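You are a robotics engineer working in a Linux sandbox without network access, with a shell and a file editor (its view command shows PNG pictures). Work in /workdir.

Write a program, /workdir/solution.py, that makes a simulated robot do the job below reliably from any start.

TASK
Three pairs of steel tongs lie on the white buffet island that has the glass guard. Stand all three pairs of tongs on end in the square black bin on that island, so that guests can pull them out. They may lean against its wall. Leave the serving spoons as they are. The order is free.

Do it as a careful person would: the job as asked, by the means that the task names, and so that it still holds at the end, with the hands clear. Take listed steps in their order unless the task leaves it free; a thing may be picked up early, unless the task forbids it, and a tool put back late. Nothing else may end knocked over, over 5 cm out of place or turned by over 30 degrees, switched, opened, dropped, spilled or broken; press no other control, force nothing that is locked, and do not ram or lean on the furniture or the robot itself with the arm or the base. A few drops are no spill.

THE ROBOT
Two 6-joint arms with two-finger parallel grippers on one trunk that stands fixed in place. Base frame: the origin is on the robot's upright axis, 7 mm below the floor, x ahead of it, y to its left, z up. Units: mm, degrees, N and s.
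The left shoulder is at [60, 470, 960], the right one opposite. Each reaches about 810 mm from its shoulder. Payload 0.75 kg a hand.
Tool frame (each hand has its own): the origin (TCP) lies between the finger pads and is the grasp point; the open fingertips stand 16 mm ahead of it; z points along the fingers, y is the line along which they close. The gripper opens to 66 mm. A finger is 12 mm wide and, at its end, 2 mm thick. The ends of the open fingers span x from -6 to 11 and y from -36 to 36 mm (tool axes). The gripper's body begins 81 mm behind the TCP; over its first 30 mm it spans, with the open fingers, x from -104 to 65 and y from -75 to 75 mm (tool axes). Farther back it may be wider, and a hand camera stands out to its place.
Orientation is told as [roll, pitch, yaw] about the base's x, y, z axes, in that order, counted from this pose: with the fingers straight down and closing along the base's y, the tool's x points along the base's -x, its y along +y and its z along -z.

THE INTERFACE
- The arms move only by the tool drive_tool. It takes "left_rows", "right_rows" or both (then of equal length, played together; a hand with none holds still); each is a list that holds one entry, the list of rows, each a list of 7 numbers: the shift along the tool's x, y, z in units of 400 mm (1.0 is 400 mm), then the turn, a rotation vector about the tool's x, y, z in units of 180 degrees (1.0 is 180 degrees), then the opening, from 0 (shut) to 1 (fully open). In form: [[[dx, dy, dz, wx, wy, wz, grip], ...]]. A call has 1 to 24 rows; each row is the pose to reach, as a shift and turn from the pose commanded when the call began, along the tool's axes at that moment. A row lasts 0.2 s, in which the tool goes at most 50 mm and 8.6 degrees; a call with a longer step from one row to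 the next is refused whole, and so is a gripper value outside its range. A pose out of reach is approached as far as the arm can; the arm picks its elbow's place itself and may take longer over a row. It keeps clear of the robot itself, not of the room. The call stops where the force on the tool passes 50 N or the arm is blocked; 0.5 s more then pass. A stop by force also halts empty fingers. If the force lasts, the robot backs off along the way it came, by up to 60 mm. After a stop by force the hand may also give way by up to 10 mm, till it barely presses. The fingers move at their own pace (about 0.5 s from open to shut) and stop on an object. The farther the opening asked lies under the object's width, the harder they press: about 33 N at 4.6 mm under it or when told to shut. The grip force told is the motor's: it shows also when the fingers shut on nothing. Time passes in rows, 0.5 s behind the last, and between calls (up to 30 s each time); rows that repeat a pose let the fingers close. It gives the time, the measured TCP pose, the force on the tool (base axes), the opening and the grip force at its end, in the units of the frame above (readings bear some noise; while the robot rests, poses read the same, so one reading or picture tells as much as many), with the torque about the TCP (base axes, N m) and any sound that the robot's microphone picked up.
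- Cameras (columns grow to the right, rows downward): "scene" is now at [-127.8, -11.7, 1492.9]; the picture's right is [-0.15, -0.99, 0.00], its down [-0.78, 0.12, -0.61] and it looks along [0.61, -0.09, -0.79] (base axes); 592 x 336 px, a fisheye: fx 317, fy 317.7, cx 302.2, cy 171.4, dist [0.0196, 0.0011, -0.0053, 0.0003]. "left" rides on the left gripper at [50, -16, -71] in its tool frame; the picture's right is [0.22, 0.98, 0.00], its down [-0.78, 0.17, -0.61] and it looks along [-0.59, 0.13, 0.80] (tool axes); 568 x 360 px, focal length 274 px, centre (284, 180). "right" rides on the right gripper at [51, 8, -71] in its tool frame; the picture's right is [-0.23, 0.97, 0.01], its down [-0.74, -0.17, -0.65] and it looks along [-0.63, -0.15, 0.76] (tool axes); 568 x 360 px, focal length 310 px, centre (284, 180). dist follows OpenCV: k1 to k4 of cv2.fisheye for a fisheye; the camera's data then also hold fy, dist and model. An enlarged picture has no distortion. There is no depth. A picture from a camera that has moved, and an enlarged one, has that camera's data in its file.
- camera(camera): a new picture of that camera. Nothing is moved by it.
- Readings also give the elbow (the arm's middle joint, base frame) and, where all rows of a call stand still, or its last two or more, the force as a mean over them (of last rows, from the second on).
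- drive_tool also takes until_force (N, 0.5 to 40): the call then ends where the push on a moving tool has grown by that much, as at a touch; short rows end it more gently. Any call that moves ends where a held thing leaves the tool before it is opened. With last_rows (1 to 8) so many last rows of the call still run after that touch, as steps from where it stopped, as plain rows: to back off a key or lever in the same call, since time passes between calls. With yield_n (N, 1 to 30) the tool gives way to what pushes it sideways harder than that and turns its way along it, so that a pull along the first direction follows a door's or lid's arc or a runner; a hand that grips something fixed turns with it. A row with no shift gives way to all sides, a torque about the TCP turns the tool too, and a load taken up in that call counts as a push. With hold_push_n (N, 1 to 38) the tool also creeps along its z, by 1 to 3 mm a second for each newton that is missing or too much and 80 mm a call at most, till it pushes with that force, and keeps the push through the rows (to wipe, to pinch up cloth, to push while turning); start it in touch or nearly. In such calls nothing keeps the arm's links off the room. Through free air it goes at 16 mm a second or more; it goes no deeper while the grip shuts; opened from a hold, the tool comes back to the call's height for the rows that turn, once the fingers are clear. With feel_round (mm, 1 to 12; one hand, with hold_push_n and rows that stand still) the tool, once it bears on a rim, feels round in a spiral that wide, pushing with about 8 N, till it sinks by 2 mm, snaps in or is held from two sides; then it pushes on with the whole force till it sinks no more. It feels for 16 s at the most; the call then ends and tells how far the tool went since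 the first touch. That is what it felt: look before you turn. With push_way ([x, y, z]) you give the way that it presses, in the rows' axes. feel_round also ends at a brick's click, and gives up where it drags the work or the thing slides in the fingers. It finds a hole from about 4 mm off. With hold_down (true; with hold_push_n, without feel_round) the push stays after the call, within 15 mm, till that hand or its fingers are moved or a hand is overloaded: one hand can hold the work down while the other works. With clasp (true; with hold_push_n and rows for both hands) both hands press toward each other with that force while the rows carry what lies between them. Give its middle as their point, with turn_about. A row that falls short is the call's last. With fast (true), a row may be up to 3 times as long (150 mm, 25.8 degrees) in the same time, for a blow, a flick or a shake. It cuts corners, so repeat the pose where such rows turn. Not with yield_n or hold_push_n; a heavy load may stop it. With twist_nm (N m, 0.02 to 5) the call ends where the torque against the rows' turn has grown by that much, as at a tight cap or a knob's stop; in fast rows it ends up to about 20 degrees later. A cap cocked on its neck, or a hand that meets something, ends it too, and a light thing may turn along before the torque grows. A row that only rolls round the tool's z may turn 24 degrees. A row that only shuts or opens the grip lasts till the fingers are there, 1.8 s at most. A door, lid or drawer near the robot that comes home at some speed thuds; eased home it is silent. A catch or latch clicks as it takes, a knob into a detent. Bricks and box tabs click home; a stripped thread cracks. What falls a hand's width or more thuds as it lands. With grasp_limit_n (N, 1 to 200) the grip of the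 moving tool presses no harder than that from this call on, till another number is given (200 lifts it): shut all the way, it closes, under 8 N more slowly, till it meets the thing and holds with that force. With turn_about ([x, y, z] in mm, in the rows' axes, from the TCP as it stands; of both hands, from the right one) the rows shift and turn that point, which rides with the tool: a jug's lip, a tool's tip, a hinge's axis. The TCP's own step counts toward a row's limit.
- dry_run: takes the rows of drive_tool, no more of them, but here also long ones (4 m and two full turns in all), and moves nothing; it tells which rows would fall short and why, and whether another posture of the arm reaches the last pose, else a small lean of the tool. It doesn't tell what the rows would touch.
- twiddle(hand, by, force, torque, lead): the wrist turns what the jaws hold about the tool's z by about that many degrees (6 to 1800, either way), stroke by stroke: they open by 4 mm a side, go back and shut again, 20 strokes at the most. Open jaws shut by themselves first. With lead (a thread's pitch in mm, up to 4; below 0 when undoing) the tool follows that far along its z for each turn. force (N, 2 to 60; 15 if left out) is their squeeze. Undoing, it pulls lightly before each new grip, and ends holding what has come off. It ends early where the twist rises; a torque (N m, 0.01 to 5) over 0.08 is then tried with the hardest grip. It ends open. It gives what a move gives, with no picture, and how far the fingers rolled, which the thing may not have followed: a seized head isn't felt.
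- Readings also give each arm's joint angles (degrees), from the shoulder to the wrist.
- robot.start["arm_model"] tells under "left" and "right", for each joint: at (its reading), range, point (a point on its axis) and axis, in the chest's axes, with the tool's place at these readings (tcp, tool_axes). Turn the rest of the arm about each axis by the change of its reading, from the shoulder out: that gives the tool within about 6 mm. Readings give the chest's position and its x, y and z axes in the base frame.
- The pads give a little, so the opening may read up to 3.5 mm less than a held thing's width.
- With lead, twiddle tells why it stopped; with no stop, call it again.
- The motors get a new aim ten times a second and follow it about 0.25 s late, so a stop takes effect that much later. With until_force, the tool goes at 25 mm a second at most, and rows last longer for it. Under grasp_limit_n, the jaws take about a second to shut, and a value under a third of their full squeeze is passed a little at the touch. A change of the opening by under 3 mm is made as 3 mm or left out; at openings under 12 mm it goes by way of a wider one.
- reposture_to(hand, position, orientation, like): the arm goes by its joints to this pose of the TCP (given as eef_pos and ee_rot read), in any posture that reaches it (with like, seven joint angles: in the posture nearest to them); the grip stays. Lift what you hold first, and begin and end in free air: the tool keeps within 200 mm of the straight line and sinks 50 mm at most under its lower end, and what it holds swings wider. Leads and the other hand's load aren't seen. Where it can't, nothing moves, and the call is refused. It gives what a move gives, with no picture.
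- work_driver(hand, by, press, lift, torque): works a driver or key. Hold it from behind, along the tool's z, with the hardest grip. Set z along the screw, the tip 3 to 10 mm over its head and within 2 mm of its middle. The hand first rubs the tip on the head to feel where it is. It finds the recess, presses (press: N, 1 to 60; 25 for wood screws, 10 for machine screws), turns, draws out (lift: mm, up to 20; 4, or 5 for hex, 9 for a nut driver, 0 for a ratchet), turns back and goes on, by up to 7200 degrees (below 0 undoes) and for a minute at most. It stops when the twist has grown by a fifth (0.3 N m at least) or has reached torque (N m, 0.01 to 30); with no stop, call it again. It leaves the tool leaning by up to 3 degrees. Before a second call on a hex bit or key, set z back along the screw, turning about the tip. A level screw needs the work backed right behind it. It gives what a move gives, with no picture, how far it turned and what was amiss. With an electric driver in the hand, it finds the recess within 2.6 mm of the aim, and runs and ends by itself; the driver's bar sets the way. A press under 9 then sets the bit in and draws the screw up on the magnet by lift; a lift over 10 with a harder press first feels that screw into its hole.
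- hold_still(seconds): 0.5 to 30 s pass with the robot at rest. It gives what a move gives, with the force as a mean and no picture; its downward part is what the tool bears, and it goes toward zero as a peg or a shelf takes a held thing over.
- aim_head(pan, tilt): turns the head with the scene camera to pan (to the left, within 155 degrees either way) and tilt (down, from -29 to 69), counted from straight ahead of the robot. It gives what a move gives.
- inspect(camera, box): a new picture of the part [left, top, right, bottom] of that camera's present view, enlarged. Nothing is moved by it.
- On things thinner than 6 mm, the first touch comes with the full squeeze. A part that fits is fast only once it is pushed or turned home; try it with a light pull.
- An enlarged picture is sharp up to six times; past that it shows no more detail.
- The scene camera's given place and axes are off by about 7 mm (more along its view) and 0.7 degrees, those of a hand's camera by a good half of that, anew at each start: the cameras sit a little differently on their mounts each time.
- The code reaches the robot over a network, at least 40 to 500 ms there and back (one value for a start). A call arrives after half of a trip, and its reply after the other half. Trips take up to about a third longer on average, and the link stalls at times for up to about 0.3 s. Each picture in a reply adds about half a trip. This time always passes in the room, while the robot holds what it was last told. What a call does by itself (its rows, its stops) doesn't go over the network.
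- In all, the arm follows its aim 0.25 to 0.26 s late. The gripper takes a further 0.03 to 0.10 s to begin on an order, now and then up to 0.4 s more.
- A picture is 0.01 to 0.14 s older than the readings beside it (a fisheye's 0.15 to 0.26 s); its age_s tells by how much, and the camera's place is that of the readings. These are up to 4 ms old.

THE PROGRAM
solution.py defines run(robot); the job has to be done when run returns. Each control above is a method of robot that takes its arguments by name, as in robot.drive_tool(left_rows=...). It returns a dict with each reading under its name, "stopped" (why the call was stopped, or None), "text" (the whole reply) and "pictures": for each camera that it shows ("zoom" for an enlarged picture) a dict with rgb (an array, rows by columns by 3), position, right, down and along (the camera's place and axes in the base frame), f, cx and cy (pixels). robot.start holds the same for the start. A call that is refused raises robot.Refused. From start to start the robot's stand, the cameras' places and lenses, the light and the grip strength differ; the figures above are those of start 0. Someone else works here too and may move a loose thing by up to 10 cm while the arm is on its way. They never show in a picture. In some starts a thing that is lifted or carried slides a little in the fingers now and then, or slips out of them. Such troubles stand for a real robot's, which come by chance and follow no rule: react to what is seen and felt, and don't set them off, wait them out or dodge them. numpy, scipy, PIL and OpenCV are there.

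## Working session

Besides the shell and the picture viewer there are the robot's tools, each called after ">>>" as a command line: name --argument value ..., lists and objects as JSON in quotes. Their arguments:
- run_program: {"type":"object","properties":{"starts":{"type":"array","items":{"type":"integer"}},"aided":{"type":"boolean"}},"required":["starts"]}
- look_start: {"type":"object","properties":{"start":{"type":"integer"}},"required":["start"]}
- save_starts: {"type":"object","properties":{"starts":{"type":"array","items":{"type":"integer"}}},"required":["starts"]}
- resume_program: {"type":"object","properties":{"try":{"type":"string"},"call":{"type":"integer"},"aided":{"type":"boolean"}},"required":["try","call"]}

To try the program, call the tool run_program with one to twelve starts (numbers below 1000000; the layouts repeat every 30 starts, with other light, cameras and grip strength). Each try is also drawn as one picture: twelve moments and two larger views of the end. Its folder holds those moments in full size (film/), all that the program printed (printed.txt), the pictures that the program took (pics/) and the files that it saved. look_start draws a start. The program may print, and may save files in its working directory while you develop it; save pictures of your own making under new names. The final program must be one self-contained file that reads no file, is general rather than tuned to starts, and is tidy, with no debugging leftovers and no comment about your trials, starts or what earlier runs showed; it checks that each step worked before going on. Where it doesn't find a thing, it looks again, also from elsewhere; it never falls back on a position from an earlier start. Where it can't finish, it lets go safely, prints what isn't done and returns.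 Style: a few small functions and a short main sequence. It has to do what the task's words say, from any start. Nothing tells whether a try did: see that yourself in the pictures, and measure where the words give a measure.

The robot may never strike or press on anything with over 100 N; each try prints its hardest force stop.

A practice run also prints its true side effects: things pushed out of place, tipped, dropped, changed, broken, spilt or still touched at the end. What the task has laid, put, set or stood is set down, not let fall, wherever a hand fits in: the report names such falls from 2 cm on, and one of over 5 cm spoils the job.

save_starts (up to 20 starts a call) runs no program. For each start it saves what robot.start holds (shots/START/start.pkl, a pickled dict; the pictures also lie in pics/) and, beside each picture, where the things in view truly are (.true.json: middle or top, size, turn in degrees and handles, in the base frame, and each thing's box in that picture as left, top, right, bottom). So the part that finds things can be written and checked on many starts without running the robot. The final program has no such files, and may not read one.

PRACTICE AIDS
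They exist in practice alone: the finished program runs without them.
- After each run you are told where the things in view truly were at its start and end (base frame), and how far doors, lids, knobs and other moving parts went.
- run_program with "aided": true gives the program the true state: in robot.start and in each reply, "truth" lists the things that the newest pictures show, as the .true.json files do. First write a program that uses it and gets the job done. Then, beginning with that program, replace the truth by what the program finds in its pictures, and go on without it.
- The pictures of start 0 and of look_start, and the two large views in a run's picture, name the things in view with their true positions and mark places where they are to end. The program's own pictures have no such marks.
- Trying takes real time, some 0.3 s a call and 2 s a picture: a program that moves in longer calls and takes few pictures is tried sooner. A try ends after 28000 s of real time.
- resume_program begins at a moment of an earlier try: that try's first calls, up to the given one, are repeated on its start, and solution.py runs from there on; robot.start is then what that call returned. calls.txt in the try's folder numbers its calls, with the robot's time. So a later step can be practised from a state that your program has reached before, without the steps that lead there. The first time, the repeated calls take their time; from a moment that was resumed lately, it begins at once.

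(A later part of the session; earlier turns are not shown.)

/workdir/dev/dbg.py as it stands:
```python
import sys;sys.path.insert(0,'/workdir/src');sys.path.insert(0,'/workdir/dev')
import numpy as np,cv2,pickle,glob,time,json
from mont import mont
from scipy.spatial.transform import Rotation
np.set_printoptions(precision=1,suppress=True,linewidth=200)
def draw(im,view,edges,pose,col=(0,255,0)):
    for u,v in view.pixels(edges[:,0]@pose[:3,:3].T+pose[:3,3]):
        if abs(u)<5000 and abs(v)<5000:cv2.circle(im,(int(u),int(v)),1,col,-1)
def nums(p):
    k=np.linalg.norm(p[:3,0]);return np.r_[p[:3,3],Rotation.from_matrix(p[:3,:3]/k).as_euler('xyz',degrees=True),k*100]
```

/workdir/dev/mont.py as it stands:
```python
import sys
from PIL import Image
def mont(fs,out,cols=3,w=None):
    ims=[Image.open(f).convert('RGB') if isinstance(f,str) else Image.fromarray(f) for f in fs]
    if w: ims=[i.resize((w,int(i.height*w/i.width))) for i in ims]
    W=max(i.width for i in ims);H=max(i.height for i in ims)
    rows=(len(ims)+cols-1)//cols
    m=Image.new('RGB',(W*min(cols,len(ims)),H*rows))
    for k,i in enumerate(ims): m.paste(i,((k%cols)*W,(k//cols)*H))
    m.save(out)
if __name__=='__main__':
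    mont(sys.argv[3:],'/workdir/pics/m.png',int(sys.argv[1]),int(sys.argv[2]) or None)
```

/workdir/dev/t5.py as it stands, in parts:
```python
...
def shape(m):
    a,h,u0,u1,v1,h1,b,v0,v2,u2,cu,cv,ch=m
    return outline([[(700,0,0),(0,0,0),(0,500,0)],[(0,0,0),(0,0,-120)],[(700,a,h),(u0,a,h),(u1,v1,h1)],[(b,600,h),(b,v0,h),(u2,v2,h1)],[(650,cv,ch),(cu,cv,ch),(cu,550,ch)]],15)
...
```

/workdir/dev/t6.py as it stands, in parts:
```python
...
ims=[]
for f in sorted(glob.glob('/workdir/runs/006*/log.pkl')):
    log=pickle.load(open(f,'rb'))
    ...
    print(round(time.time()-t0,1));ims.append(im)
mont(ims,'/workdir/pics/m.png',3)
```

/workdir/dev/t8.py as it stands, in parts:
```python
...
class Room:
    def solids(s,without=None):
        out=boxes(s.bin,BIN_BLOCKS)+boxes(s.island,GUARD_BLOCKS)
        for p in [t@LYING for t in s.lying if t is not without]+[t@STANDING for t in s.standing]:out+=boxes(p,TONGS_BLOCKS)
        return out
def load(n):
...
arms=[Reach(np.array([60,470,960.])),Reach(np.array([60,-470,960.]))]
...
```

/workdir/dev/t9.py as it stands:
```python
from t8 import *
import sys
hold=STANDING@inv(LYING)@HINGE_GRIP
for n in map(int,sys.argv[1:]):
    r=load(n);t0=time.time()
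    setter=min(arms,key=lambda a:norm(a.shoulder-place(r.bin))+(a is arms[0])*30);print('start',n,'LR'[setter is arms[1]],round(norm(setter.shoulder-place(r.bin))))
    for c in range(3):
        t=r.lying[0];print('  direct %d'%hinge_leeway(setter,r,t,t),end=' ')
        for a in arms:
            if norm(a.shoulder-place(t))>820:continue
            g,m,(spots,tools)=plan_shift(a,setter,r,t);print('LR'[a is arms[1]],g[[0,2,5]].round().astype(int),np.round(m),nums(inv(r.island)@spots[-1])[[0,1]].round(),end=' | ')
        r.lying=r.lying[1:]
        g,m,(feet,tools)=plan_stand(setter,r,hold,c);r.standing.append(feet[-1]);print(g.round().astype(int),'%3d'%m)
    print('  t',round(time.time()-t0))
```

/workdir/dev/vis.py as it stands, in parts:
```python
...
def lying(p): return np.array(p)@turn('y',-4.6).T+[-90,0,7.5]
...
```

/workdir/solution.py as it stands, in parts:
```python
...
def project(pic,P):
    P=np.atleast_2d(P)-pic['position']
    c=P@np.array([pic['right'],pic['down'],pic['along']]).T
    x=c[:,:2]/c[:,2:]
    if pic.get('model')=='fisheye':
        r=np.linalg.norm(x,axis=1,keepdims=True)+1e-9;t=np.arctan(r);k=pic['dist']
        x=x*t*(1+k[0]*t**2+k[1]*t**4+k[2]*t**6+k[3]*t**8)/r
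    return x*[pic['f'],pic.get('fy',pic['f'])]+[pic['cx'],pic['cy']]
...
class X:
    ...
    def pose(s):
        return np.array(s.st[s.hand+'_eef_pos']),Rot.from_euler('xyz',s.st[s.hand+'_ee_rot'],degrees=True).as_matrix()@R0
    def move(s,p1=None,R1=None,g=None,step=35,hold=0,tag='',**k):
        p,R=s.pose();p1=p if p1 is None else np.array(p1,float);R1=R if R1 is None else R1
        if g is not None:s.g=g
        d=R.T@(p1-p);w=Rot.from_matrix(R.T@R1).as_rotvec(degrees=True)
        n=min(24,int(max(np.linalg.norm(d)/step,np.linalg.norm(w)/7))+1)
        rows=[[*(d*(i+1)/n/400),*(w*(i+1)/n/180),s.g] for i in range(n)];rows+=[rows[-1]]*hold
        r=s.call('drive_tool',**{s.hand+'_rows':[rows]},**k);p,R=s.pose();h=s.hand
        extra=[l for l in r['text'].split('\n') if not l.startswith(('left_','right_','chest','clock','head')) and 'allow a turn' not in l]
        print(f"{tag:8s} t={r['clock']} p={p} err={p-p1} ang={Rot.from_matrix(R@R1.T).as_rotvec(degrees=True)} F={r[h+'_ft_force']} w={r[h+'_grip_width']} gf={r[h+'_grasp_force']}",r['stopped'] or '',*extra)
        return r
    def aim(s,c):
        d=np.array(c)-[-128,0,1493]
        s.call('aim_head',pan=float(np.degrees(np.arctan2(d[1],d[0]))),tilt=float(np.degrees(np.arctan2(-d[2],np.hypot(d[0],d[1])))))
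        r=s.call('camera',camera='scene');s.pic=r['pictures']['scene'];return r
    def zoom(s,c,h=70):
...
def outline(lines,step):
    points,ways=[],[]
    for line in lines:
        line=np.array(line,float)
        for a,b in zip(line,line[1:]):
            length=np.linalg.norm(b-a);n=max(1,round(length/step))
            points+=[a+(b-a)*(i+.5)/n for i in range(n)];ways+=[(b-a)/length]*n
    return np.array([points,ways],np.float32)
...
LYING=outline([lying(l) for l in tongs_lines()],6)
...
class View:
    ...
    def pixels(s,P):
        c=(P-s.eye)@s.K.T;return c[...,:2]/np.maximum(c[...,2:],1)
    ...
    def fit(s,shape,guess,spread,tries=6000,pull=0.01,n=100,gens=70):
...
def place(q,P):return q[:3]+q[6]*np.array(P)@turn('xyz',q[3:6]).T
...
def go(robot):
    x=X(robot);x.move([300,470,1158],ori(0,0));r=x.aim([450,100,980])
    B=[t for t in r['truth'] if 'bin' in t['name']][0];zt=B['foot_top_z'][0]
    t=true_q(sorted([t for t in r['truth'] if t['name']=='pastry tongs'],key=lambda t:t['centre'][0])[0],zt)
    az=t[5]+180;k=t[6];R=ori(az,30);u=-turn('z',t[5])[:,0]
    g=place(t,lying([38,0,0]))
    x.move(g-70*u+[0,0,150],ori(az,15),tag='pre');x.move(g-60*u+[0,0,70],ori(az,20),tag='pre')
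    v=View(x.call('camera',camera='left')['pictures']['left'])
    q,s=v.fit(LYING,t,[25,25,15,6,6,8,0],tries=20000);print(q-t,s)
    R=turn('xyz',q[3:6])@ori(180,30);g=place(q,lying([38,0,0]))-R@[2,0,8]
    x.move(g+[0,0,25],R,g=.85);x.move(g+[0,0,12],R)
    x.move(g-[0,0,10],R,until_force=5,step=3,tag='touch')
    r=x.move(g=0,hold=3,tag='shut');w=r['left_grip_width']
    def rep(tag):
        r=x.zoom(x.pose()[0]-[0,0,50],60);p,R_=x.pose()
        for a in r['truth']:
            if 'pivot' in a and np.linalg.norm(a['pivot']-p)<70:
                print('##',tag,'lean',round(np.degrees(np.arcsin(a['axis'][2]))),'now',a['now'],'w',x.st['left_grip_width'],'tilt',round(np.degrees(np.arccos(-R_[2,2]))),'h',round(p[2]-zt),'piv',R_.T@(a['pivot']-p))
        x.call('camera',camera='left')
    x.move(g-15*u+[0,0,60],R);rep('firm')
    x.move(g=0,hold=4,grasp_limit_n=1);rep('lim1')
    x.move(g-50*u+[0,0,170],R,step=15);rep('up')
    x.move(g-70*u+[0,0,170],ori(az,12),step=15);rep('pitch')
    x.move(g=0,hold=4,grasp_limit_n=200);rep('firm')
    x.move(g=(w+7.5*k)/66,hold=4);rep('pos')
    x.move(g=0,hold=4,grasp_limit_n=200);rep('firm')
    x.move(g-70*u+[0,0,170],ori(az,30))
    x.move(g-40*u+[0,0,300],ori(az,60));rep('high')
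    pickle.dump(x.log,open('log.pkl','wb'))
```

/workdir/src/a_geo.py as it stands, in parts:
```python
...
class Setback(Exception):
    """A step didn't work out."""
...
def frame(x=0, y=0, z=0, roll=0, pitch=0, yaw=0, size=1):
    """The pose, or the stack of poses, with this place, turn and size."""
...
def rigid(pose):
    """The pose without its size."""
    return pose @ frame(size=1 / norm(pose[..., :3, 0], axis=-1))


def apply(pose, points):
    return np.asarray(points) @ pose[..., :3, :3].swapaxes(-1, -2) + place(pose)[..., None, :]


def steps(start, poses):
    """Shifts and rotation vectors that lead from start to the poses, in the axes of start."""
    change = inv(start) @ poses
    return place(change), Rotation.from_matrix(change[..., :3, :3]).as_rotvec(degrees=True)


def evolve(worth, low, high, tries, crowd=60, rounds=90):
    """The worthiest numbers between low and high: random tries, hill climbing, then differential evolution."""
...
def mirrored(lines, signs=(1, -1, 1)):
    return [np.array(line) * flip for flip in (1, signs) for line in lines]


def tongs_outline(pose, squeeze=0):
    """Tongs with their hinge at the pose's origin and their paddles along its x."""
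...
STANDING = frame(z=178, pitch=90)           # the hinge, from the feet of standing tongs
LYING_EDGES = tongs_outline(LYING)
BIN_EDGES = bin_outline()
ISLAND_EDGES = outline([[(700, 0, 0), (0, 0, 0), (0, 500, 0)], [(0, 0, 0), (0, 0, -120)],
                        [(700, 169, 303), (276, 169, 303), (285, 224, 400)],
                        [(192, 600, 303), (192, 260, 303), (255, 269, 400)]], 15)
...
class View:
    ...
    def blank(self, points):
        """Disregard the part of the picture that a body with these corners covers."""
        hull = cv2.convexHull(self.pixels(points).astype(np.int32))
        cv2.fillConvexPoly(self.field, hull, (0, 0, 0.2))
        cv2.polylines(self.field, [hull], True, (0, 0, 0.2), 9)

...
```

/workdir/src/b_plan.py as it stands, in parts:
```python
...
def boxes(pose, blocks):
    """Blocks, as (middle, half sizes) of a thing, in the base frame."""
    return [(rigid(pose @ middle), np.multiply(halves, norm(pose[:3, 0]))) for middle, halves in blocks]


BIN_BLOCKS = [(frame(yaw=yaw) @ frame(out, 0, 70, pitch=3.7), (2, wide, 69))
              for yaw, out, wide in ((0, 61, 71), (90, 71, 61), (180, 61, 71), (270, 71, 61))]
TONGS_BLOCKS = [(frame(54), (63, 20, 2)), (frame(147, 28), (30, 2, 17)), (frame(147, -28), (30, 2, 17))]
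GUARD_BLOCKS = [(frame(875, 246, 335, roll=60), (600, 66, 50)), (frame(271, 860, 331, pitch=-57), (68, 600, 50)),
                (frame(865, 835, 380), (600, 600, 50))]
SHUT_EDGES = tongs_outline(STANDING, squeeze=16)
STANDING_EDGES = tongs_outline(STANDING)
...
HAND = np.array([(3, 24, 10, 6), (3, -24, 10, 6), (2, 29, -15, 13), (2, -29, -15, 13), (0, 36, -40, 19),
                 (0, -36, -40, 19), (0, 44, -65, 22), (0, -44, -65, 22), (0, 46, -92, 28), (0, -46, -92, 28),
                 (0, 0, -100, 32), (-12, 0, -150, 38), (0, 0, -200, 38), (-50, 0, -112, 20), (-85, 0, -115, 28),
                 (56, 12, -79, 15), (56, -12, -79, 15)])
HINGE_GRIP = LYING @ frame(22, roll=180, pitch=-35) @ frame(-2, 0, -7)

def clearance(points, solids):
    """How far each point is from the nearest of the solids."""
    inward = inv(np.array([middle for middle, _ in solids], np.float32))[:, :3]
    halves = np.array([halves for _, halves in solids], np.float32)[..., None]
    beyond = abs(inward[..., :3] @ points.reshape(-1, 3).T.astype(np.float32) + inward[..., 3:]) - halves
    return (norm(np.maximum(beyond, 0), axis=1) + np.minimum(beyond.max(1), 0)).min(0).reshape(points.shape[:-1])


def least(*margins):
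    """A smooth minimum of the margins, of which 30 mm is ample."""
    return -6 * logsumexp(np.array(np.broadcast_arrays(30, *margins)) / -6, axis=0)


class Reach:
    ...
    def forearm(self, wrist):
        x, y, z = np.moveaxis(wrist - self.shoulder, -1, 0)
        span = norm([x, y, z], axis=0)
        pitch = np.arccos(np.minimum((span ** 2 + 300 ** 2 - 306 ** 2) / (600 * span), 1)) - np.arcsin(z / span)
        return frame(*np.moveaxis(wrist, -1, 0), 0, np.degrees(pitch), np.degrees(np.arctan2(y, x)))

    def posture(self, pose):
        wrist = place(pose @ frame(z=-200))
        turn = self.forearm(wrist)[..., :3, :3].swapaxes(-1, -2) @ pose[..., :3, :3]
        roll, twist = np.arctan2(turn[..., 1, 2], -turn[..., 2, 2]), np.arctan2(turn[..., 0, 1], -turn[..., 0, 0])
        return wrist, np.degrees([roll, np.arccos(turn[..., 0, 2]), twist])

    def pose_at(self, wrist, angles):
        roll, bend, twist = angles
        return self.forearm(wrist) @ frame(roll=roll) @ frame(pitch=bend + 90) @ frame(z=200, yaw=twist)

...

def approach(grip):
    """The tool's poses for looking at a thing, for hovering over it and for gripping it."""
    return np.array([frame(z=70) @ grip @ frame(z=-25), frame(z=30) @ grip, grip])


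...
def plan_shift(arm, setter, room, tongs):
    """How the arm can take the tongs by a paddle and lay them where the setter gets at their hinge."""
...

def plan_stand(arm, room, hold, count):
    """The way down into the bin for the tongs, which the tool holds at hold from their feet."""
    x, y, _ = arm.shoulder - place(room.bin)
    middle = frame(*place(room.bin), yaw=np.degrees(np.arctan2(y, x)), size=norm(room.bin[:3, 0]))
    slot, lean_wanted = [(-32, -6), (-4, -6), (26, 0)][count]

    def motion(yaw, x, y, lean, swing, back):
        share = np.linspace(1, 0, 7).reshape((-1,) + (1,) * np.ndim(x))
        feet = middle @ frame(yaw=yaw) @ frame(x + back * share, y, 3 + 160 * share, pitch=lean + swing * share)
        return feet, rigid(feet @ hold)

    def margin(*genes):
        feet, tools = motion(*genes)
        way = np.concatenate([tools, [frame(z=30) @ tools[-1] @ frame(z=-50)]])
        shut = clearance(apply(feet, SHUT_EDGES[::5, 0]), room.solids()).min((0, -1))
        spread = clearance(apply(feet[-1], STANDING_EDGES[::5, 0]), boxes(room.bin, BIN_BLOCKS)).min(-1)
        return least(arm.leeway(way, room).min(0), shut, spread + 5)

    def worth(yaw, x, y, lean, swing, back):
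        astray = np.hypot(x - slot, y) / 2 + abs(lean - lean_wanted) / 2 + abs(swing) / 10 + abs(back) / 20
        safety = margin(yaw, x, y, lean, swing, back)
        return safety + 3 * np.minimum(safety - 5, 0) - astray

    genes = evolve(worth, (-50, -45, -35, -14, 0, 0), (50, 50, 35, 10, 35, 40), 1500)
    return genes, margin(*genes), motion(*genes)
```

```bash
cd /workdir/dev && cat > t10.py <<'E'
from t8 import *
def why(a,p,r,t):
    wrist,ang=a.posture(p);balls=np.concatenate([apply(p,HAND[:,:3]),apply(a.forearm(wrist),[(-70,0,0),(-160,0,0)])],-2)
    free=clearance(balls,r.solids(t))-np.append(HAND[:,3],(35,35))
    print('     span',round(norm(wrist-a.shoulder)),ang.round(),'free',round(free.min()),free.argmin())
if __name__=='__main__':
  for n in(0,7,13,14):
    r=load(n);print(n,[apply(inv(r.island),[a.shoulder])[0].round() for a in arms],nums(inv(r.island)@r.bin))
    t=r.lying[2];r.lying=[t]
    for a in arms:
        g,m,(spots,tools)=plan_shift(a,arms[1],r,t);print('  ',g,np.round(m),nums(inv(r.island)@spots[-1]))
        for p in[approach(tools[0])[0],tools[0],tools[-1]]:why(a,p,r,t)
        for p in approach(rigid(spots[-1]@HINGE_GRIP))[::2]:why(arms[1],p,r,t)
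E
python3 t10.py
```

```text
0 [array([-534.,  282.,   53.]), array([ 131., -383.,   53.])] [340.4  88.1   0.    0.    0.    1.   89.2]
   [  0.   65.   40.   28.1  19.3 -33.2  -1.9] [-150. -119.] [295.8 265.7   0.    0.    0.  146.8  89.4]
     span 680 [ 1. 68. -2.] free -11 14
     span 673 [ 2. 61. -2.] free 57 14
     span 669 [-26.  70.  41.] free 69 14
     span 664 [ 41. 103. 102.] free 2 5
     span 643 [40. 96. 98.] free -24 9
   [ 25.9  61.7  15.3 262.7 220.7 -35.9  -0.4] [14. 23.] [ 85.9  85.6   0.    0.    0.  144.1  89.4]
     span 595 [-12.  76.  86.] free 20 8
     span 576 [-13.  59.  89.] free 16 14
     span 558 [ -9.  96. 142.] free 187 14
     span 420 [42. 66. 90.] free 39 14
     span 389 [49. 53. 79.] free 31 11
7 [array([-523., -251.,   55.]), array([ 416., -284.,   55.])] [330.2  85.    0.    0.    0.   -4.   96.4]
   [40.  65.  40.  44.6 37.7  7.9 -1.9] [-327.  -23.] [ 277.8  245.8    0.     0.     0.  -172.1   96.7]
     span 760 [ 6. 50. 45.] free 49 5
     span 765 [ 7. 43. 44.] free 0 14
     span 763 [-20.  64.  31.] free 58 1
     span 599 [ 40. 108.  85.] free -23 12
     span 572 [38. 92. 74.] free 41 9
   [20.4 56.3 31.2 -1.7 88.1 -5.3 -2. ] [ 5. -2.] [322.5 197.    0.    0.    0.  174.7  96.7]
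     span 585 [-37.  96. 121.] free 6 14
     span 557 [-37.  82. 130.] free 19 14
     span 554 [-26.  99. 124.] free 8 1
     span 518 [39. 89. 77.] free -2 12
     span 488 [41. 77. 69.] free 0 3
13 [array([-374., -307.,   68.]), array([ 562., -389.,   68.])] [331.9  78.7   0.    0.    0.    4.   95. ]
   [40.  65.  40.  54.1 59.6  4.6  0.7] [-160. -118.] [ 271.2  226.     0.     0.     0.  -175.4   95. ]
     span 676 [-5. 50. 59.] free 51 5
     span 681 [-6. 43. 60.] free -4 14
     span 676 [-28.  70.  46.] free 60 1
     span 664 [ 40. 101. 102.] free -34 12
     span 645 [40. 94. 99.] free 14 9
   [  29.2   42.   -20.  -183.3  117.2  -12.1    0.8] [-11.  23.] [496.7 171.3   0.    0.    0.  167.9  95. ]
     span 609 [ 10.  77. 105.] free -7 12
     span 597 [ 11.  58. 102.] free -9 9
     span 547 [ 20.  75. 101.] free 27 16
     span 567 [40. 91. 86.] free 26 12
     span 544 [41. 79. 78.] free 100 12
14 [array([-545., -165.,   59.]), array([ 383., -312.,   59.])] [330.   86.7   0.    0.    0.  -11.   96.4]
   [40.  65.  40.  46.5 30.9  4.5 -1.4] [-287.  -35.] [ 279.8  250.5    0.     0.     0.  -176.5   96.1]
     span 740 [12. 51. 38.] free 52 5
     span 744 [13. 44. 36.] free 4 14
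     span 743 [-19.  64.  30.] free 69 1
     span 618 [ 42. 113.  91.] free -33 12
     span 592 [39. 97. 79.] free 29 18
   [ 20.9  65.   12.8 261.5 222.4  43.1  -0.4] [ 6. 11.] [  70.    70.     0.     0.     0.  -137.9   96.1]
     span 568 [-20.  80. 114.] free 11 11
     span 541 [-21.  65. 119.] free 11 14
     span 501 [-13.  77. 103.] free 143 14
     span 582 [ 37. 109.  72.] free 11 12
     span 551 [36. 94. 63.] free 26 17
```

```bash
cd /workdir/dev && python3 - <<'E'
p='/workdir/src/b_plan.py';s=open(p).read()
i=s.index('def approach');j=s.index('def plan_stand')
s=s[:i]+'''def shares(count, gene):
    """Steps from 0 to 1 along a way, on an axis before those of the gene."""
    return np.linspace(0, 1, count).reshape((-1,) + (1,) * np.ndim(gene))


def hinge_leeway(arm, room, spot, tongs):
    grip = rigid(spot @ HINGE_GRIP)
    return arm.leeway(np.array([grip, frame(z=80) @ grip]), room, tongs).min(0)


def plan_shift(arm, setter, room, tongs):
    """How the arm can take the tongs by a paddle and lay them where the setter gets at their hinge."""
    def motion(flip, side, along, lean, x, y, turn, bow):
        paddle = frame(along, 27.8 * np.sign(side), 12)
        grip = paddle @ frame(roll=180, pitch=lean, yaw=180 * (flip > 0)) @ frame(-4, 0, -16)
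        share = shares(9, x)
        swing = bow * share * (1 - share)
        spots = frame(x * share - y * swing, y * share + x * swing, yaw=turn * share)
        return spots @ paddle @ frame(z=abs(side) * (1 - share) / 6, roll=-side * (1 - share)) @ inv(paddle), grip

    def margins(*genes):
        way, grip = motion(*genes)
        way = tongs @ np.concatenate([way[:1], LIFT @ way, way[-1:]])
        points = apply(way[2:], LYING_EDGES[::9, 0])
        free = clearance(points, room.solids(tongs)).min(-1)
        inland = apply(inv(room.island), points)[..., :2].min((-2, -1))
        leeway = arm.leeway(rigid(way @ grip), room, tongs).min(0)
        return (least(leeway, free.min(0) + 10, inland.min(0) + 30),
                least(hinge_leeway(setter, room, way[-1], tongs), free[-1], inland[-1] / 2))

    def worth(flip, side, along, lean, x, y, turn, bow):
        now, then = margins(flip, side, along, lean, x, y, turn, bow)
        effort = 2 * (flip > 0) + abs(side) / 8 + abs(lean) / 20 + np.hypot(x, y) / 100 + abs(turn) / 90
        return least(now, then) + 3 * np.minimum(now - 5, 0) - effort

    genes = evolve(worth, (-1, -40, 42, -35, -300, -300, -180, -2), (1, 40, 62, 55, 300, 300, 180, 2), 6000, 100)
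    return genes, margins(*genes), motion(*genes)


'''+s[j:]
s=s.replace("\n\n\ndef clearance","\nLIFT = frame(z=35)\n\n\ndef clearance")
open(p,'w').write(s)
s=open('t9.py').read()
s=s.replace("g[[0,2,5]].round().astype(int)","int(g[0]>0),g[[1,3,6]].round().astype(int)").replace("inv(r.island)@spots[-1]","inv(r.island)@t@spots[-1]").replace("*30)","*100)")
open('t9.py','w').write(s)
E
export OMP_NUM_THREADS=1 OPENBLAS_NUM_THREADS=1; (python3 t9.py 0 1 4 7  > /tmp/a.txt &  python3 t9.py 13 14 16 19 > /tmp/b.txt; wait); cat /tmp/a.txt /tmp/b.txt
```

```text
start 0 R 518
  direct -25 L 0 [  0  44 -55] [23. 17.] [109. 117.] | R 0 [  0   3 -56] [23. 17.] [109. 116.] | [ 24 -28   0  -6   0   0]  10
  direct -136 L 0 [  0  41 -66] [25. 21.] [124. 202.] | R 1 [  4   8 -64] [24. 21.] [123. 145.] | [25  3 -1 -4  0  0]  11
  direct -374 R 0 [ 24  26 177] [17. 15.] [121.  71.] | [24 30  0  0  0  6]   9
  t 8
start 1 R 673
  direct -204 L 0 [  0   0 -85] [24. 15.] [ 74. 134.] | R 1 [ 40  44 -34] [5. 2.] [95. 62.] | [  7 -30   0  -2  13   0]   9
  direct -426 L 0 [  0  16 -90] [24. 21.] [144. 151.] | R 0 [ 40 -14 -15] [-88. -48.] [213.  56.] | [ 6  4 -1 -4 11  0]  12
  direct -623 L 0 [  0  43 -94] [23. 21.] [166. 153.] | [ 6 31  0  0  3  4]  11
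  t 8
start 4 R 693
  direct -274 L 0 [  0   0 -60] [23. 12.] [107. 107.] | R 1 [ 40  40 -48] [  5. -13.] [195.  49.] | [ -2 -32   0  -1  12   0]   5
  direct -466 L 0 [  0   8 -90] [24. 15.] [177. 125.] | [-3  1 -1  1  7  4]  12
  direct -656 L 0 [  0  28 -90] [20. 15.] [176. 125.] | [-5 31  0  2  0 14]   9
  t 6
start 7 R 383
  direct -25 L 0 [  0  52 -31] [18.  1.] [94. 66.] | R 1 [  0  20 -90] [24. 18.] [ 73. 156.] | [-18 -27   0  -6   0   0]  13
  direct -28 R 1 [  0  17 -90] [21. 23.] [152. 179.] | [-18   5  -1  -5   0   0]  12
  direct -13 R 1 [  0  48 -49] [20. 23.] [419. 279.] | [-18  30   0   0   0   5]  10
  t 6
start 13 R 526
  direct -28 L 0 [  0  19 -38] [18.  6.] [98. 74.] | R 1 [  1  35 -40] [14.  7.] [103.  84.] | [-23 -27   0  -6   0   0]  12
  direct -60 L 0 [  8  53 -40] [18.  7.] [100.  79.] | R 1 [ 27  22 -28] [  5. -12.] [210.  49.] | [-23   5  -1  -5   0   0]  12
  direct -182 R 1 [ 30  55 -42] [ 3. 20.] [378. 275.] | [-23  30   0   0   0   5]  10
  t 8
start 14 R 406
  direct -23 L 0 [  0  52 -37] [17.  2.] [92. 96.] | R 1 [  0  21 -89] [24. 18.] [ 75. 157.] | [-19 -27   0  -6   0   0]  13
  direct -29 R 1 [  0  20 -94] [22. 22.] [144. 165.] | [-19   5  -1  -6   0   0]  12
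  direct -55 R 1 [  0  48 -46] [19. 23.] [420. 277.] | [-20  30   0   0   0   5]  10
  t 6
start 16 R 697
  direct -273 L 0 [  0   1 -59] [22. 12.] [113. 105.] | R 1 [ 40  37 -34] [  5. -16.] [200.  30.] | [ -2 -30   0  -2  11   0]   6
  direct -456 L 0 [  0   9 -87] [25. 14.] [167. 122.] | [-3  1 -1  1  4  4]  12
  direct -642 L 0 [  0  29 -88] [21. 14.] [173. 123.] | [-5 31  0  2  0 14]   8
  t 6
start 19 R 707
  direct -276 L 0 [  0   0 -62] [23.  9.] [109. 104.] | R 1 [ 40  41 -36] [  3. -20.] [195.  34.] | [  4 -10   1   5   6   0]  16
  direct -494 L 0 [  0   4 -67] [24. 12.] [138. 114.] | [ 4 26  0  4  0 16]  11
  direct -686 L 0 [  0  25 -91] [19. 13.] [187. 122.] | [28 26  0 10  4  6]  -1
  t 6
```

```bash
cd /workdir/src && python3 - <<'E'
p='/workdir/src/b_plan.py';s=open(p).read()
s=s.replace("""    return genes, margins(*genes), motion(*genes)
""","""    log("shift plan", arm.side, genes, np.array(margins(*genes)))  #LOG
    return (worth(*genes), arm, tongs, *motion(*genes))
""")
s=s.replace("""        return safety + 3 * np.minimum(safety - 5, 0) - astray""","""        return safety / 2 + 3 * np.minimum(safety - 5, 0) - astray""")
s=s.replace("""    return genes, margin(*genes), motion(*genes)
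""","""    log("stand plan", arm.side, genes, margin(*genes))  #LOG
    return motion(*genes)


def plan_look(arm, room, tongs, grip):
    \"\"\"A pose above the grip from which the hand's camera sees the tongs.\"\"\"
    def pose(x, y, z, pitch):
        return frame(x, y, z) @ grip @ frame(pitch=pitch)

    def worth(x, y, z, pitch):
        rays = apply(inv(pose(x, y, z, pitch) @ arm.camera) @ tongs, LYING_EDGES[::5, 0])
        inside = (arm.field_of_view - abs(rays[..., :2] / rays[..., 2:])).min(-1)
        effort = np.hypot(x, y) / 8 + abs(z - 70) / 8 + abs(pitch) / 3
        return arm.leeway(pose(x, y, z, pitch), room) + 400 * np.minimum(inside, 0.1).mean(-1) - effort

    return pose(*evolve(worth, (-80, -80, 50, -30), (80, 80, 140, 30), 500, rounds=45))


def plan_travel(arm, room, goal, load=None):
    \"\"\"A way through free air to the goal; load is the points of what the tool holds, in its frame.\"\"\"
    (wrist, angles), (last_wrist, last_angles) = arm.posture(arm.pose), arm.posture(goal)
    first, last = np.append(wrist, angles), np.append(last_wrist, last_angles)

    def way(*bows):
        share = shares(14, bows[0])[1:]
        posture = [a + (b - a) * share + 4 * bow * share * (1 - share) for a, b, bow in zip(first, last, bows)]
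        return arm.pose_at(np.stack(posture[:3], -1), posture[3:])

    def worth(*bows):
        poses = way(*bows)
        margins = arm.leeway(poses, room)
        if load is not None:
            points = apply(poses, load)
            u, v, height = np.moveaxis(apply(inv(room.island), points), -1, 0)
            free = clearance(points, room.solids()).min(-1)
            margins = least(margins, free, height.min(-1), u.mean(-1) / 3, v.mean(-1) / 3)
        return least(*margins) + margins.mean(0) - norm(bows, axis=0) / 25

    limit = np.array([200, 200, 150, 50, 50, 50])
    genes = evolve(worth, -limit, limit, 400, 40, 60)
    log("travel", genes, arm.leeway(way(*genes), room).min())  #LOG
    return way(*genes)
""")
s=s.replace("def plan_stand(arm, room, hold, count):","def plan_stand(arm, room, hold):").replace("[count]","[len(room.standing)]")
open(p,'w').write(s)
E
cat > c_main.py <<'E'
from b_plan import *  #DEV

PAIRS = 3
COUNTER_HEIGHT = 900    # usual for a buffet: where the search for the island's height begins
FULLY_OPEN = 66
FINGER_EDGES = outline(mirrored([[(-8.6, 33, -25.7), (-1.4, 33, 16.3), (9.1, 34, 16.3), (15.6, 47.3, -15.7)]]), 3)


class Room:
    """What the scene camera has shown of the island, the bin and the tongs."""

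    def __init__(self, robot):
        self.robot = robot
        self.offset = np.zeros(3)
        self.lying, self.standing = [], []
        self.fisheye = self.island = self.bin = None

    def aim(self, pan):
        self.robot.aim_head(pan=float(pan), tilt=38)
        self.fisheye = self.robot.camera(camera="scene")["pictures"]["scene"]

    def zoom(self, point, half):
        """An enlarged view, half pixels either way from the point."""
        picture = self.fisheye
        x, y, z = np.dot([picture["right"], picture["down"], picture["along"]], point - picture["position"])
        scale = picture["f"] * np.arctan2(np.hypot(x, y), z) / (np.hypot(x, y) + 1e-9)
        middle = np.clip([picture["cx"] + x * scale, picture["cy"] + y * scale],
                         half, np.subtract(picture["rgb"].shape[1::-1], half))
        box = [int(edge) for edge in (*(middle - half), *(middle + half))]
        return View(self.robot.inspect(camera="scene", box=box)["pictures"]["zoom"], self.offset)

    def find_island(self):
        """Look round for the bin, and for the corner and glass guard of the island under it."""
        for pan in (-10, 25, -45, 60, -80, 0):
            self.aim(pan)
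            view = self.zoom(np.add(self.fisheye["position"], self.fisheye["along"]), 168)
            self.bin, bin_match = find_bin(view)
            self.island, island_match = find_corner(view, self.bin)
            log("island", self.island, island_match, "bin", self.bin, bin_match)  #LOG
            show("island", view, (BIN_EDGES, self.bin), (ISLAND_EDGES, self.island))  #LOG
            if bin_match > 0.27 and island_match > 0.4:
                self.bin[2, 3] = self.island[2, 3]
                return
        raise Setback("the island with the black bin wasn't found")

    def follow_bin(self, view):
        fits = [view.fit(BIN_EDGES, self.bin @ frame(yaw=yaw), (25, 25, 0, 0, 0, 8, 0.05)) for yaw in (0, 90)]
        fits.append(view.fit(BIN_EDGES, self.bin, (130, 130, 0, 0, 0, 45, 0), tries=60000))
        pose, match = max(fits, key=lambda fit: fit[1])
        log("bin", pose, match)  #LOG
        if match > 0.22:
            self.bin = pose

    def survey(self):
        """Look afresh where the bin stands and where tongs lie."""
        wanted = PAIRS - len(self.standing)
        for half in (105, 140):
            view = self.zoom(place(self.island @ frame(250, 210)), half)
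            self.follow_bin(view)
            view.blank(apply(self.bin, BIN_EDGES[:, 0]))
            self.lying = find_lying(view, self.island, norm(self.bin[:3, 0]), wanted)
            show("survey", view, (BIN_EDGES, self.bin), *[(LYING_EDGES, t) for t in self.lying], *[(STANDING_EDGES, t) for t in self.standing])  #LOG
            if len(self.lying) == wanted:
                return

    def correct(self, shift):
        """Move all that the scene camera has shown by what a closer look says it is off."""
        self.offset += shift
        for pose in [self.island, self.bin] + self.lying + self.standing:
            pose[:3, 3] += shift

    def solids(self, without=None):
        hinges = [spot @ LYING for spot in self.lying if spot is not without] + [feet @ STANDING for feet in self.standing]
        return sum((boxes(hinge, TONGS_BLOCKS) for hinge in hinges),
                   boxes(self.bin, BIN_BLOCKS) + boxes(self.island, GUARD_BLOCKS))


def find_bin(view):
    """The best fit of the bin to one of the picture's dark spots, and its match."""
    grey = np.log(view.rgb.mean(2) + 20)
    dark = cv2.blur(grey, (150, 150)) - cv2.blur(grey, (60, 60))
    fits = []
    for _ in range(4):
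        spot = cv2.minMaxLoc(dark)[3]
        cv2.circle(dark, spot, 80, 0, -1)
        ray = inv(view.lens) @ [*spot, 1]
        x, y, _ = view.eye + ray * (COUNTER_HEIGHT + 70 - view.eye[2]) / ray[2]
        fits += [view.fit(BIN_EDGES, frame(x, y, COUNTER_HEIGHT, yaw=yaw, size=size), (50, 50, 0, 0, 0, 20, 0.1))
                 for yaw in range(0, 180, 30) for size in (0.87, 1)]
    return max(fits, key=lambda fit: fit[1])


def find_corner(view, bin_pose):
    """The island's near corner, with x along its right edge and y along its left, and its match."""
    def pose(x, y, z, yaw):
        return frame(*place(bin_pose), yaw=yaw) @ frame(-x, -y, z)

    def worth(x, y, z, yaw):
        return view.match(ISLAND_EDGES, pose(x, y, z, yaw)) - (z / 50) ** 2

    view.blank(apply(bin_pose, BIN_EDGES[:, 0]))
    corner = pose(*evolve(worth, (50, 50, -30, -130), (700, 500, 30, 40), 150000, 200, 120))
    return corner, view.match(ISLAND_EDGES, corner[None])[0]


def find_lying(view, island, size, wanted):
    """The spots of up to so many pairs of tongs that lie on the island."""
    x, y = np.mgrid[10:620:5, 10:500:5].reshape(2, -1)
    spots, turns = island @ frame(x, y, size=size), frame(yaw=np.arange(0, 360, 6))
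    matches = np.array([view.match(LYING_EDGES[::4], spots @ turn) for turn in turns])
    turn, spot = np.unravel_index(np.argsort(-matches, axis=None)[:8000], matches.shape)
    guesses, found = spots[spot] @ turns[turn], []
    while len(found) < wanted:
        best = guesses[np.argsort(-view.match(LYING_EDGES, guesses))[:5]]
        pose, match = max((view.fit(LYING_EDGES, guess, (15, 8, 0, 0, 0, 7, 0.04), 1000) for guess in best),
                          key=lambda fit: fit[1])
        log("lying", inv(island) @ pose, match)  #LOG
        if match < 0.35:
            break
        found.append(pose)
        view.blank(apply(pose, LYING_EDGES[:, 0]))
    return found


class Arm(Reach):
    """One arm, with its gripper and its camera."""

    def __init__(self, robot, side):
        super().__init__(np.add(robot.start["chest position"], robot.start["arm_model"][side]["point"][1]))
        self.robot, self.side = robot, side
        self.home = frame(*self.shoulder + (230, 0, 200), pitch=180)
        self.opening = FULLY_OPEN
        self.camera_error = np.zeros(3)
        self.read(robot.start)

    def read(self, reply):
        self.pose = frame(*reply[self.side + "_eef_pos"], *reply[self.side + "_ee_rot"]) @ frame(pitch=180)
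        self.width = reply[self.side + "_grip_width"]

    def send(self, rows, **stops):
        reply = self.robot.drive_tool(**{self.side + "_rows": [np.array(rows, float).tolist()]}, **stops)
        self.read(reply)
        return reply["stopped"]

    def drive(self, goals, pace=40, **stops):
        """Go straight from goal to goal, by up to pace mm a row. Tells why, if the arm was stopped."""
        way = [self.pose]
        for goal in goals:
            shift, turn = steps(way[-1], goal)
            share = shares(int(max(norm(shift) / pace, norm(turn) / 8)) + 2, shift)[1:]
            turns = Rotation.from_rotvec(turn * share, degrees=True).as_euler("xyz", degrees=True)
            way += list(way[-1] @ frame(*(shift * share).T, *turns.T))
        for first in range(0, len(way) - 1, 22):
            shifts, turns = steps(way[first], np.array(way[first + 1:first + 23]))
            stopped = self.send(np.c_[shifts / 400, turns / 180, [self.opening / FULLY_OPEN] * len(turns)], **stops)
            if stopped:
                return stopped

    def settle(self, goal, within=3):
        """Go to the goal, and make up for what the soft joints stay short of it."""
        for _ in range(6):
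            shift, turn = steps(self.pose, goal)
            if max(norm(shift), norm(turn)) < within or self.drive([goal], 20):
                break
        log("settled", _, *steps(self.pose, goal))  #LOG

    def travel(self, room, goal, load=None):
        stopped = self.drive(plan_travel(self, room, goal, load))
        if stopped:
            raise Setback(stopped)

    def lower(self, way, slack):
        """Go down the way till something is touched. Tells whether that was within slack mm of its end."""
        for force in (5, 6, 8):
            rest = [pose for pose in way if pose[2, 3] < self.pose[2, 3] - 5]
            self.drive(rest + [frame(z=-30) @ way[-1]], 4, until_force=force)
            log("lowered", place(self.pose) - place(way[-1]))  #LOG
            if self.pose[2, 3] < way[-1][2, 3] + slack:
                return True
        return False

    def grip(self, *openings):
        self.opening = openings[-1]
        self.send([[0] * 6 + [opening / FULLY_OPEN] for opening in openings + openings[-1:]])

    def picture(self):
        return self.robot.camera(camera=self.side)["pictures"][self.side]

    def view(self):
        return View(self.picture(), self.pose[:3, :3] @ self.camera_error)

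    def get_ready(self):
        """Go home, and learn from the fingers in its picture where the hand's camera really sits."""
        self.drive([self.home, self.home])
        picture = self.picture()
        camera = frame(*picture["position"])
        camera[:3, :3] = np.transpose([picture["right"], picture["down"], picture["along"]])
        self.camera = inv(self.pose) @ camera
        self.field_of_view = np.array([picture["cx"], picture["cy"]]) / picture["f"]
        fingers, match = View(picture).fit(FINGER_EDGES, self.pose, (12, 12, 12, 0, 0, 0, 0), pull=0.03)
        log("fingers", self.side, place(inv(self.pose) @ fingers), match)  #LOG
        if match > 0.3:
            self.camera_error = -place(inv(self.pose) @ fingers)

    def withdraw(self, room):
        self.drive([frame(z=30) @ self.pose @ frame(z=-50)], 15)
        self.drive(plan_travel(self, room, self.home))


def sight(arm, room, tongs, grip):
    """Look at the tongs from close by. Gives the tool's pose for this grip on them, as the arm reads it."""
    planned = rigid(tongs @ grip)
    look = plan_look(arm, room, tongs, planned)
    arm.travel(room, look)
    arm.settle(look, 8)
    view = arm.view()
    seen, match = view.fit(LYING_EDGES, tongs, (35, 35, 22, 7, 7, 10, 0), tries=60000, pull=0.02)
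    log("sight", inv(tongs) @ seen, match)  #LOG
    show("sight", view, (LYING_EDGES, seen))  #LOG
    if match < 0.3:
        raise Setback("the tongs aren't where they lay")
    goal = rigid(seen @ grip)
    goal[:3, 3] = place(arm.pose) + (tongs @ inv(seen))[:3, :3] @ (place(goal) - place(arm.pose))
    room.correct(place(goal) - place(planned))
    log("offset", room.offset)  #LOG
    return goal


def shift_tongs(room, arm, tongs, way, grip):
    """Take the tongs by one paddle, and lay them down where the way ends."""
    arm.opening = 40
    sight(arm, room, tongs, way[0] @ grip)
    tools = rigid(tongs @ way @ grip)
    arm.settle(LIFT @ tools[0], 4)
    arm.settle(tools[0])
    show("at paddle", arm.view(), (LYING_EDGES, tongs))  #LOG
    arm.grip(0)
    arm.settle(LIFT @ tools[0], 8)
    show("held", arm.view(), (LYING_EDGES, arm.pose @ inv(tools[0]) @ tongs @ way[0]))  #LOG
    stopped = arm.drive(LIFT @ tools[1:], 30)
    if stopped:
        raise Setback(stopped)
    arm.settle(tools[-1], 4)
    arm.grip(10, 30)


def stand_tongs(room, arm, tongs):
    """Take the tongs by their hinge end, and stand them in the bin."""
    arm.opening = 58
    goal = sight(arm, room, tongs, HINGE_GRIP)
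    arm.settle(frame(z=25) @ goal)
    if not arm.lower([goal], 10):
        raise Setback("the fingers don't get down to the tongs")
    show("at hinge", arm.view(), (LYING_EDGES, tongs))  #LOG
    arm.grip(0)
    log("width", arm.width)  #LOG
    if arm.width < 6:
        raise Setback("the fingers missed the tongs")
    room.lying = [other for other in room.lying if other is not tongs]
    size = frame(size=norm(tongs[:3, 0]))
    hold = STANDING @ inv(LYING) @ HINGE_GRIP
    arm.drive([frame(z=50) @ arm.pose], 15)
    show("held", arm.view(), (SHUT_EDGES, arm.pose @ size @ inv(hold)))  #LOG
    feet, tools = plan_stand(arm, room, hold)
    arm.travel(room, tools[0], apply(size @ inv(hold), SHUT_EDGES[::9, 0]))
    arm.settle(tools[0], 5)
    view = room.zoom(place(room.bin) + (0, 0, 160), 75)
    room.follow_bin(view)
    edges = tongs_outline(inv(hold) @ STANDING, 16)
    seen, match = view.fit(edges, arm.pose @ size, (20, 20, 20, 12, 25, 12, 0), tries=60000, pull=0.03)
    log("in hand", inv(arm.pose @ size) @ seen, match, arm.width)  #LOG
    show("above", view, (edges, seen), (BIN_EDGES, room.bin))  #LOG
    show("held", arm.view(), (SHUT_EDGES, arm.pose @ size @ inv(hold)))  #LOG
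    hold = hold @ inv(seen) @ arm.pose @ size
    feet, tools = plan_stand(arm, room, hold)
    arm.settle(tools[0])
    down = arm.lower(tools, 12)
    show("down", room.zoom(place(room.bin) + (0, 0, 120), 55), (SHUT_EDGES, arm.pose @ size @ inv(hold)))  #LOG
    arm.grip(*np.linspace(arm.width + 4, 50, 7))
    room.standing.append(arm.pose @ size @ inv(hold))
    arm.drive([frame(z=25) @ arm.pose], 15)


def work(room, arms):
    setter = min(arms, key=lambda arm: norm(arm.shoulder - place(room.bin)) + 100 * (arm.side == "left"))
    room.lying.sort(key=lambda tongs: norm(place(tongs) - setter.shoulder))
    for tongs in room.lying:
        log("direct", hinge_leeway(setter, room, tongs, tongs))  #LOG
        if hinge_leeway(setter, room, tongs, tongs) > 3:
            return setter, lambda: stand_tongs(room, setter, tongs)
    plans = []
    for tongs in room.lying:
        plans += [plan_shift(arm, setter, room, tongs) for arm in arms if norm(place(tongs) - arm.shoulder) < 820]
        if plans and max(plan[0] for plan in plans) > 0:
            break
    _, arm, *plan = max(plans, key=lambda plan: plan[0])
    return arm, lambda: shift_tongs(room, arm, *plan)


def run(robot):
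    arms = [Arm(robot, side) for side in ("left", "right")]
    for arm in arms:
        arm.get_ready()
    room = Room(robot)
    room.find_island()
    for _ in range(9):
        room.survey()
        if len(room.standing) == PAIRS or not room.lying:
            break
        arm, step = work(room, arms)
        try:
            step()
        except Setback as setback:
            print(setback)
            arm.grip(45)
        arm.withdraw(room)
E
cat > z_debug.py <<'E'


import pickle as _pickle, traceback as _traceback
_lines, _calls, _shown = [], [], [0]
def _text(a):
    if isinstance(a, str): return a
    a = np.asarray(a)
    if a.dtype.kind not in "fiu": return str(a)
    if a.shape == (4, 4):
        k = norm(a[:3, 0]); a = np.r_[a[:3, 3], Rotation.from_matrix(a[:3, :3] / k).as_euler("xyz", degrees=True), k * 100]
    if a.ndim == 0: return "%.2f" % a if abs(a) < 2 else "%.0f" % a
    return "[" + " ".join("%.0f" % (round(x) + 0.) for x in a.ravel()) + "]"
def log(*a): _lines.append("%3d " % len(_calls) + " ".join(map(_text, a)))
def show(name, view, *shapes):
    im = view.rgb.copy()
    for (edges, pose), col in zip(shapes, [(0, 255, 0), (255, 0, 0), (0, 128, 255), (255, 0, 255), (255, 255, 0)] * 2):
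        for u, v in view.pixels(apply(pose, edges[:, 0])):
            if abs(u) < 5000 and abs(v) < 5000: cv2.circle(im, (int(u), int(v)), 1, col, -1)
    tag = "%03d_%s" % (len(_calls), name.replace(" ", "_"))
    cv2.putText(im, tag, (4, 22), 0, .8, (255, 255, 0), 2)
    _calls[-1][2].setdefault("shown", []).append((tag, cv2.imencode(".jpg", im)[1].tobytes(), [p.copy() for _, p in shapes], view.eye.copy()))
class _Spy:
    def __init__(s, robot): s.r = robot; s.start = robot.start; s.Refused = robot.Refused
    def __getattr__(s, n):
        def call(**k):
            r = getattr(s.r, n)(**k); keep = dict(r)
            keep["pictures"] = {c: {**p, "rgb": cv2.imencode(".jpg", p["rgb"], [1, 95])[1].tobytes()} for c, p in r.get("pictures", {}).items()}
            _calls.append((n, k, keep))
            if n == "drive_tool":
                extra = [l for l in r["text"].split("\n") if not l.startswith(("left_", "right_", "chest", "clock", "head")) and "allow a turn" not in l]
                if extra and not ("until_force" in k and len(extra) == 1 and "push" in extra[0]): log("   !", str(r["stopped"]), "|".join(extra)[:260])
            return r
        return call
_run = run
def run(robot):
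    try: _run(_Spy(robot))
    except Exception: log(_traceback.format_exc()); print(_traceback.format_exc()[-400:])
    open("out.txt", "w").write("\n".join(_lines) + "\n")
    _pickle.dump((robot.start, _calls), open("log.pkl", "wb"))
E
cat > /workdir/dev/build.py <<'E'
import sys,glob
final='final' in sys.argv
s=''.join(open(f).read() for f in sorted(glob.glob('/workdir/src/[a-y]_*.py')))
L=[l for l in s.split('\n') if '#DEV' not in l and not(final and '#LOG' in l)]
open('/workdir/solution.py','w').write('\n'.join(L)+('' if final else open('/workdir/src/z_debug.py').read()))
E
cat > /workdir/dev/sh.py <<'E'
# sh.py COLS WIDTH pattern run [run...] : montage of the annotated pictures
from dbg import *
import re
dec=lambda b:cv2.imdecode(np.frombuffer(b,np.uint8),1)
if __name__=='__main__':
    ims=[]
    for r in sys.argv[4:]:
      for d in sorted(glob.glob(f'/workdir/runs/{r}')):
        for n,k,rep in pickle.load(open(d+'/log.pkl','rb'))[1]:
            for tag,b,*_ in rep.get('shown',[]):
                if re.search(sys.argv[3].lstrip('='),tag):
                    im=dec(b)
                    if sys.argv[3][0]=='=':im=dec(list(rep['pictures'].values())[0]['rgb']);cv2.putText(im,tag,(4,22),0,.8,(255,255,0),2)
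                    cv2.putText(im,d.split('start')[1],(4,48),0,.8,(255,255,0),2);ims.append(im)
    mont(ims,'/workdir/pics/m.png',int(sys.argv[1]),int(sys.argv[2]) or None)
E
cd /workdir && python3 dev/build.py && python3 -c "
import solution,pickle
d=pickle.load(open('shots/1/start.pkl','rb'));print([k for k in d])
class R:start=d
a=solution.Arm(R,'right');print(a.shoulder,a.posture(a.pose),d['right_joint angles'],abs(a.pose_at(*a.posture(a.pose))-a.pose).max())"
```

```text
['stopped', 'text', 'clock', 'left_eef_pos', 'left_ee_rot', 'left_ft_force', 'left_wrist_torque', 'left_grip_width', 'left_grasp_force', 'left_joint angles', 'left_elbow', 'right_eef_pos', 'right_ee_rot', 'right_ft_force', 'right_wrist_torque', 'right_grip_width', 'right_grasp_force', 'right_joint angles', 'right_elbow', 'chest position', 'chest axes', 'head pan, tilt', 'pictures', 'arm_model']
[  59.9 -469.9  960. ] (array([ 301.5428489 , -470.70421825, 1357.49116619]), array([2.11443238e-01, 1.08868216e+02, 7.76921797e-02])) [-0.1, -19.3, 0.0, 91.0, 0.2, 108.9, 0.1] 5.684341886080802e-14
```

>>> run_program --starts '[1]' --aided true

```text
start 1: the program ran to its end; ended at 304 s after 140 calls; force stops 0; side effects: none; picture: runs/009_start1/film.png
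truly, at the start (base frame, mm): pastry tongs middle [399.0, 108.0, 925.0], turned 48.0 degrees; left peel bin middle [533.0, 6.0, 979.0], turned -38.0 degrees; pastry tongs middle [509.0, 157.0, 925.0], turned 48.0 degrees; pastry tongs middle [644.0, 144.0, 925.0], turned 48.0 degrees; tongs arm middle [412.0, 150.0, 926.0], turned to -0.0 degrees (shut 0.0, open 16.0); tongs arm middle [522.0, 199.0, 926.0], turned to -0.0 degrees (shut 0.0, open 16.0)
truly, at the end (base frame, mm): pastry tongs middle [359.0, 225.0, 925.0], turned -34.0 degrees; left peel bin middle [533.0, 6.0, 979.0], turned -38.0 degrees; pastry tongs middle [509.0, 157.0, 925.0], turned 48.0 degrees; pastry tongs middle [644.0, 144.0, 925.0], turned 48.0 degrees; tongs arm middle [402.0, 217.0, 926.0], turned to -0.0 degrees (shut 0.0, open 16.0); tongs arm middle [522.0, 199.0, 926.0], turned to -0.0 degrees (shut 0.0, open 16.0)
truly, parts that move: tongs arm turns from 0 (shut) to 16 (open) degrees: -0 at the start, -0 to -0 on the way, -0 at the end; tongs arm turns from 0 (shut) to 16 (open) degrees: -0 at the start, -0 to -0 on the way, -0 at the end; tongs arm turns from 0 (shut) to 16 (open) degrees: -0 at the start, -0 to -0 on the way, -0 at the end; tongs arm turns from 0 (shut) to 16 (open) degrees: -0 at the start, -0 to -0 on the way, -0 at the end; tongs arm turns from 0 (shut) to 16 (open) degrees: -0 at the start, -0 to -0 on the way, -0 at the end; tongs arm turns from 0 (shut) to 16 (open) degrees: -0 at the start, -0 to -0 on the way, -0 at the end; tongs arm turns from 0 (shut) to 16 (open) degrees: -0 at the start, -0 to -0 on the way, -0 at the end; tongs arm turns from 0 (shut) to 16 (open) degrees: -0 at the start, -0 to -0 on the way, -0 at the end
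the fingers don't get down to the tongs
the fingers don't get down to the tongs
the fingers don't get down to the tongs
the fingers don't get down to the tongs
the fingers don't get down to the tongs
the fingers don't get down to the tongs
the fingers don't get down to the tongs
the fingers don't get down to the tongs
```

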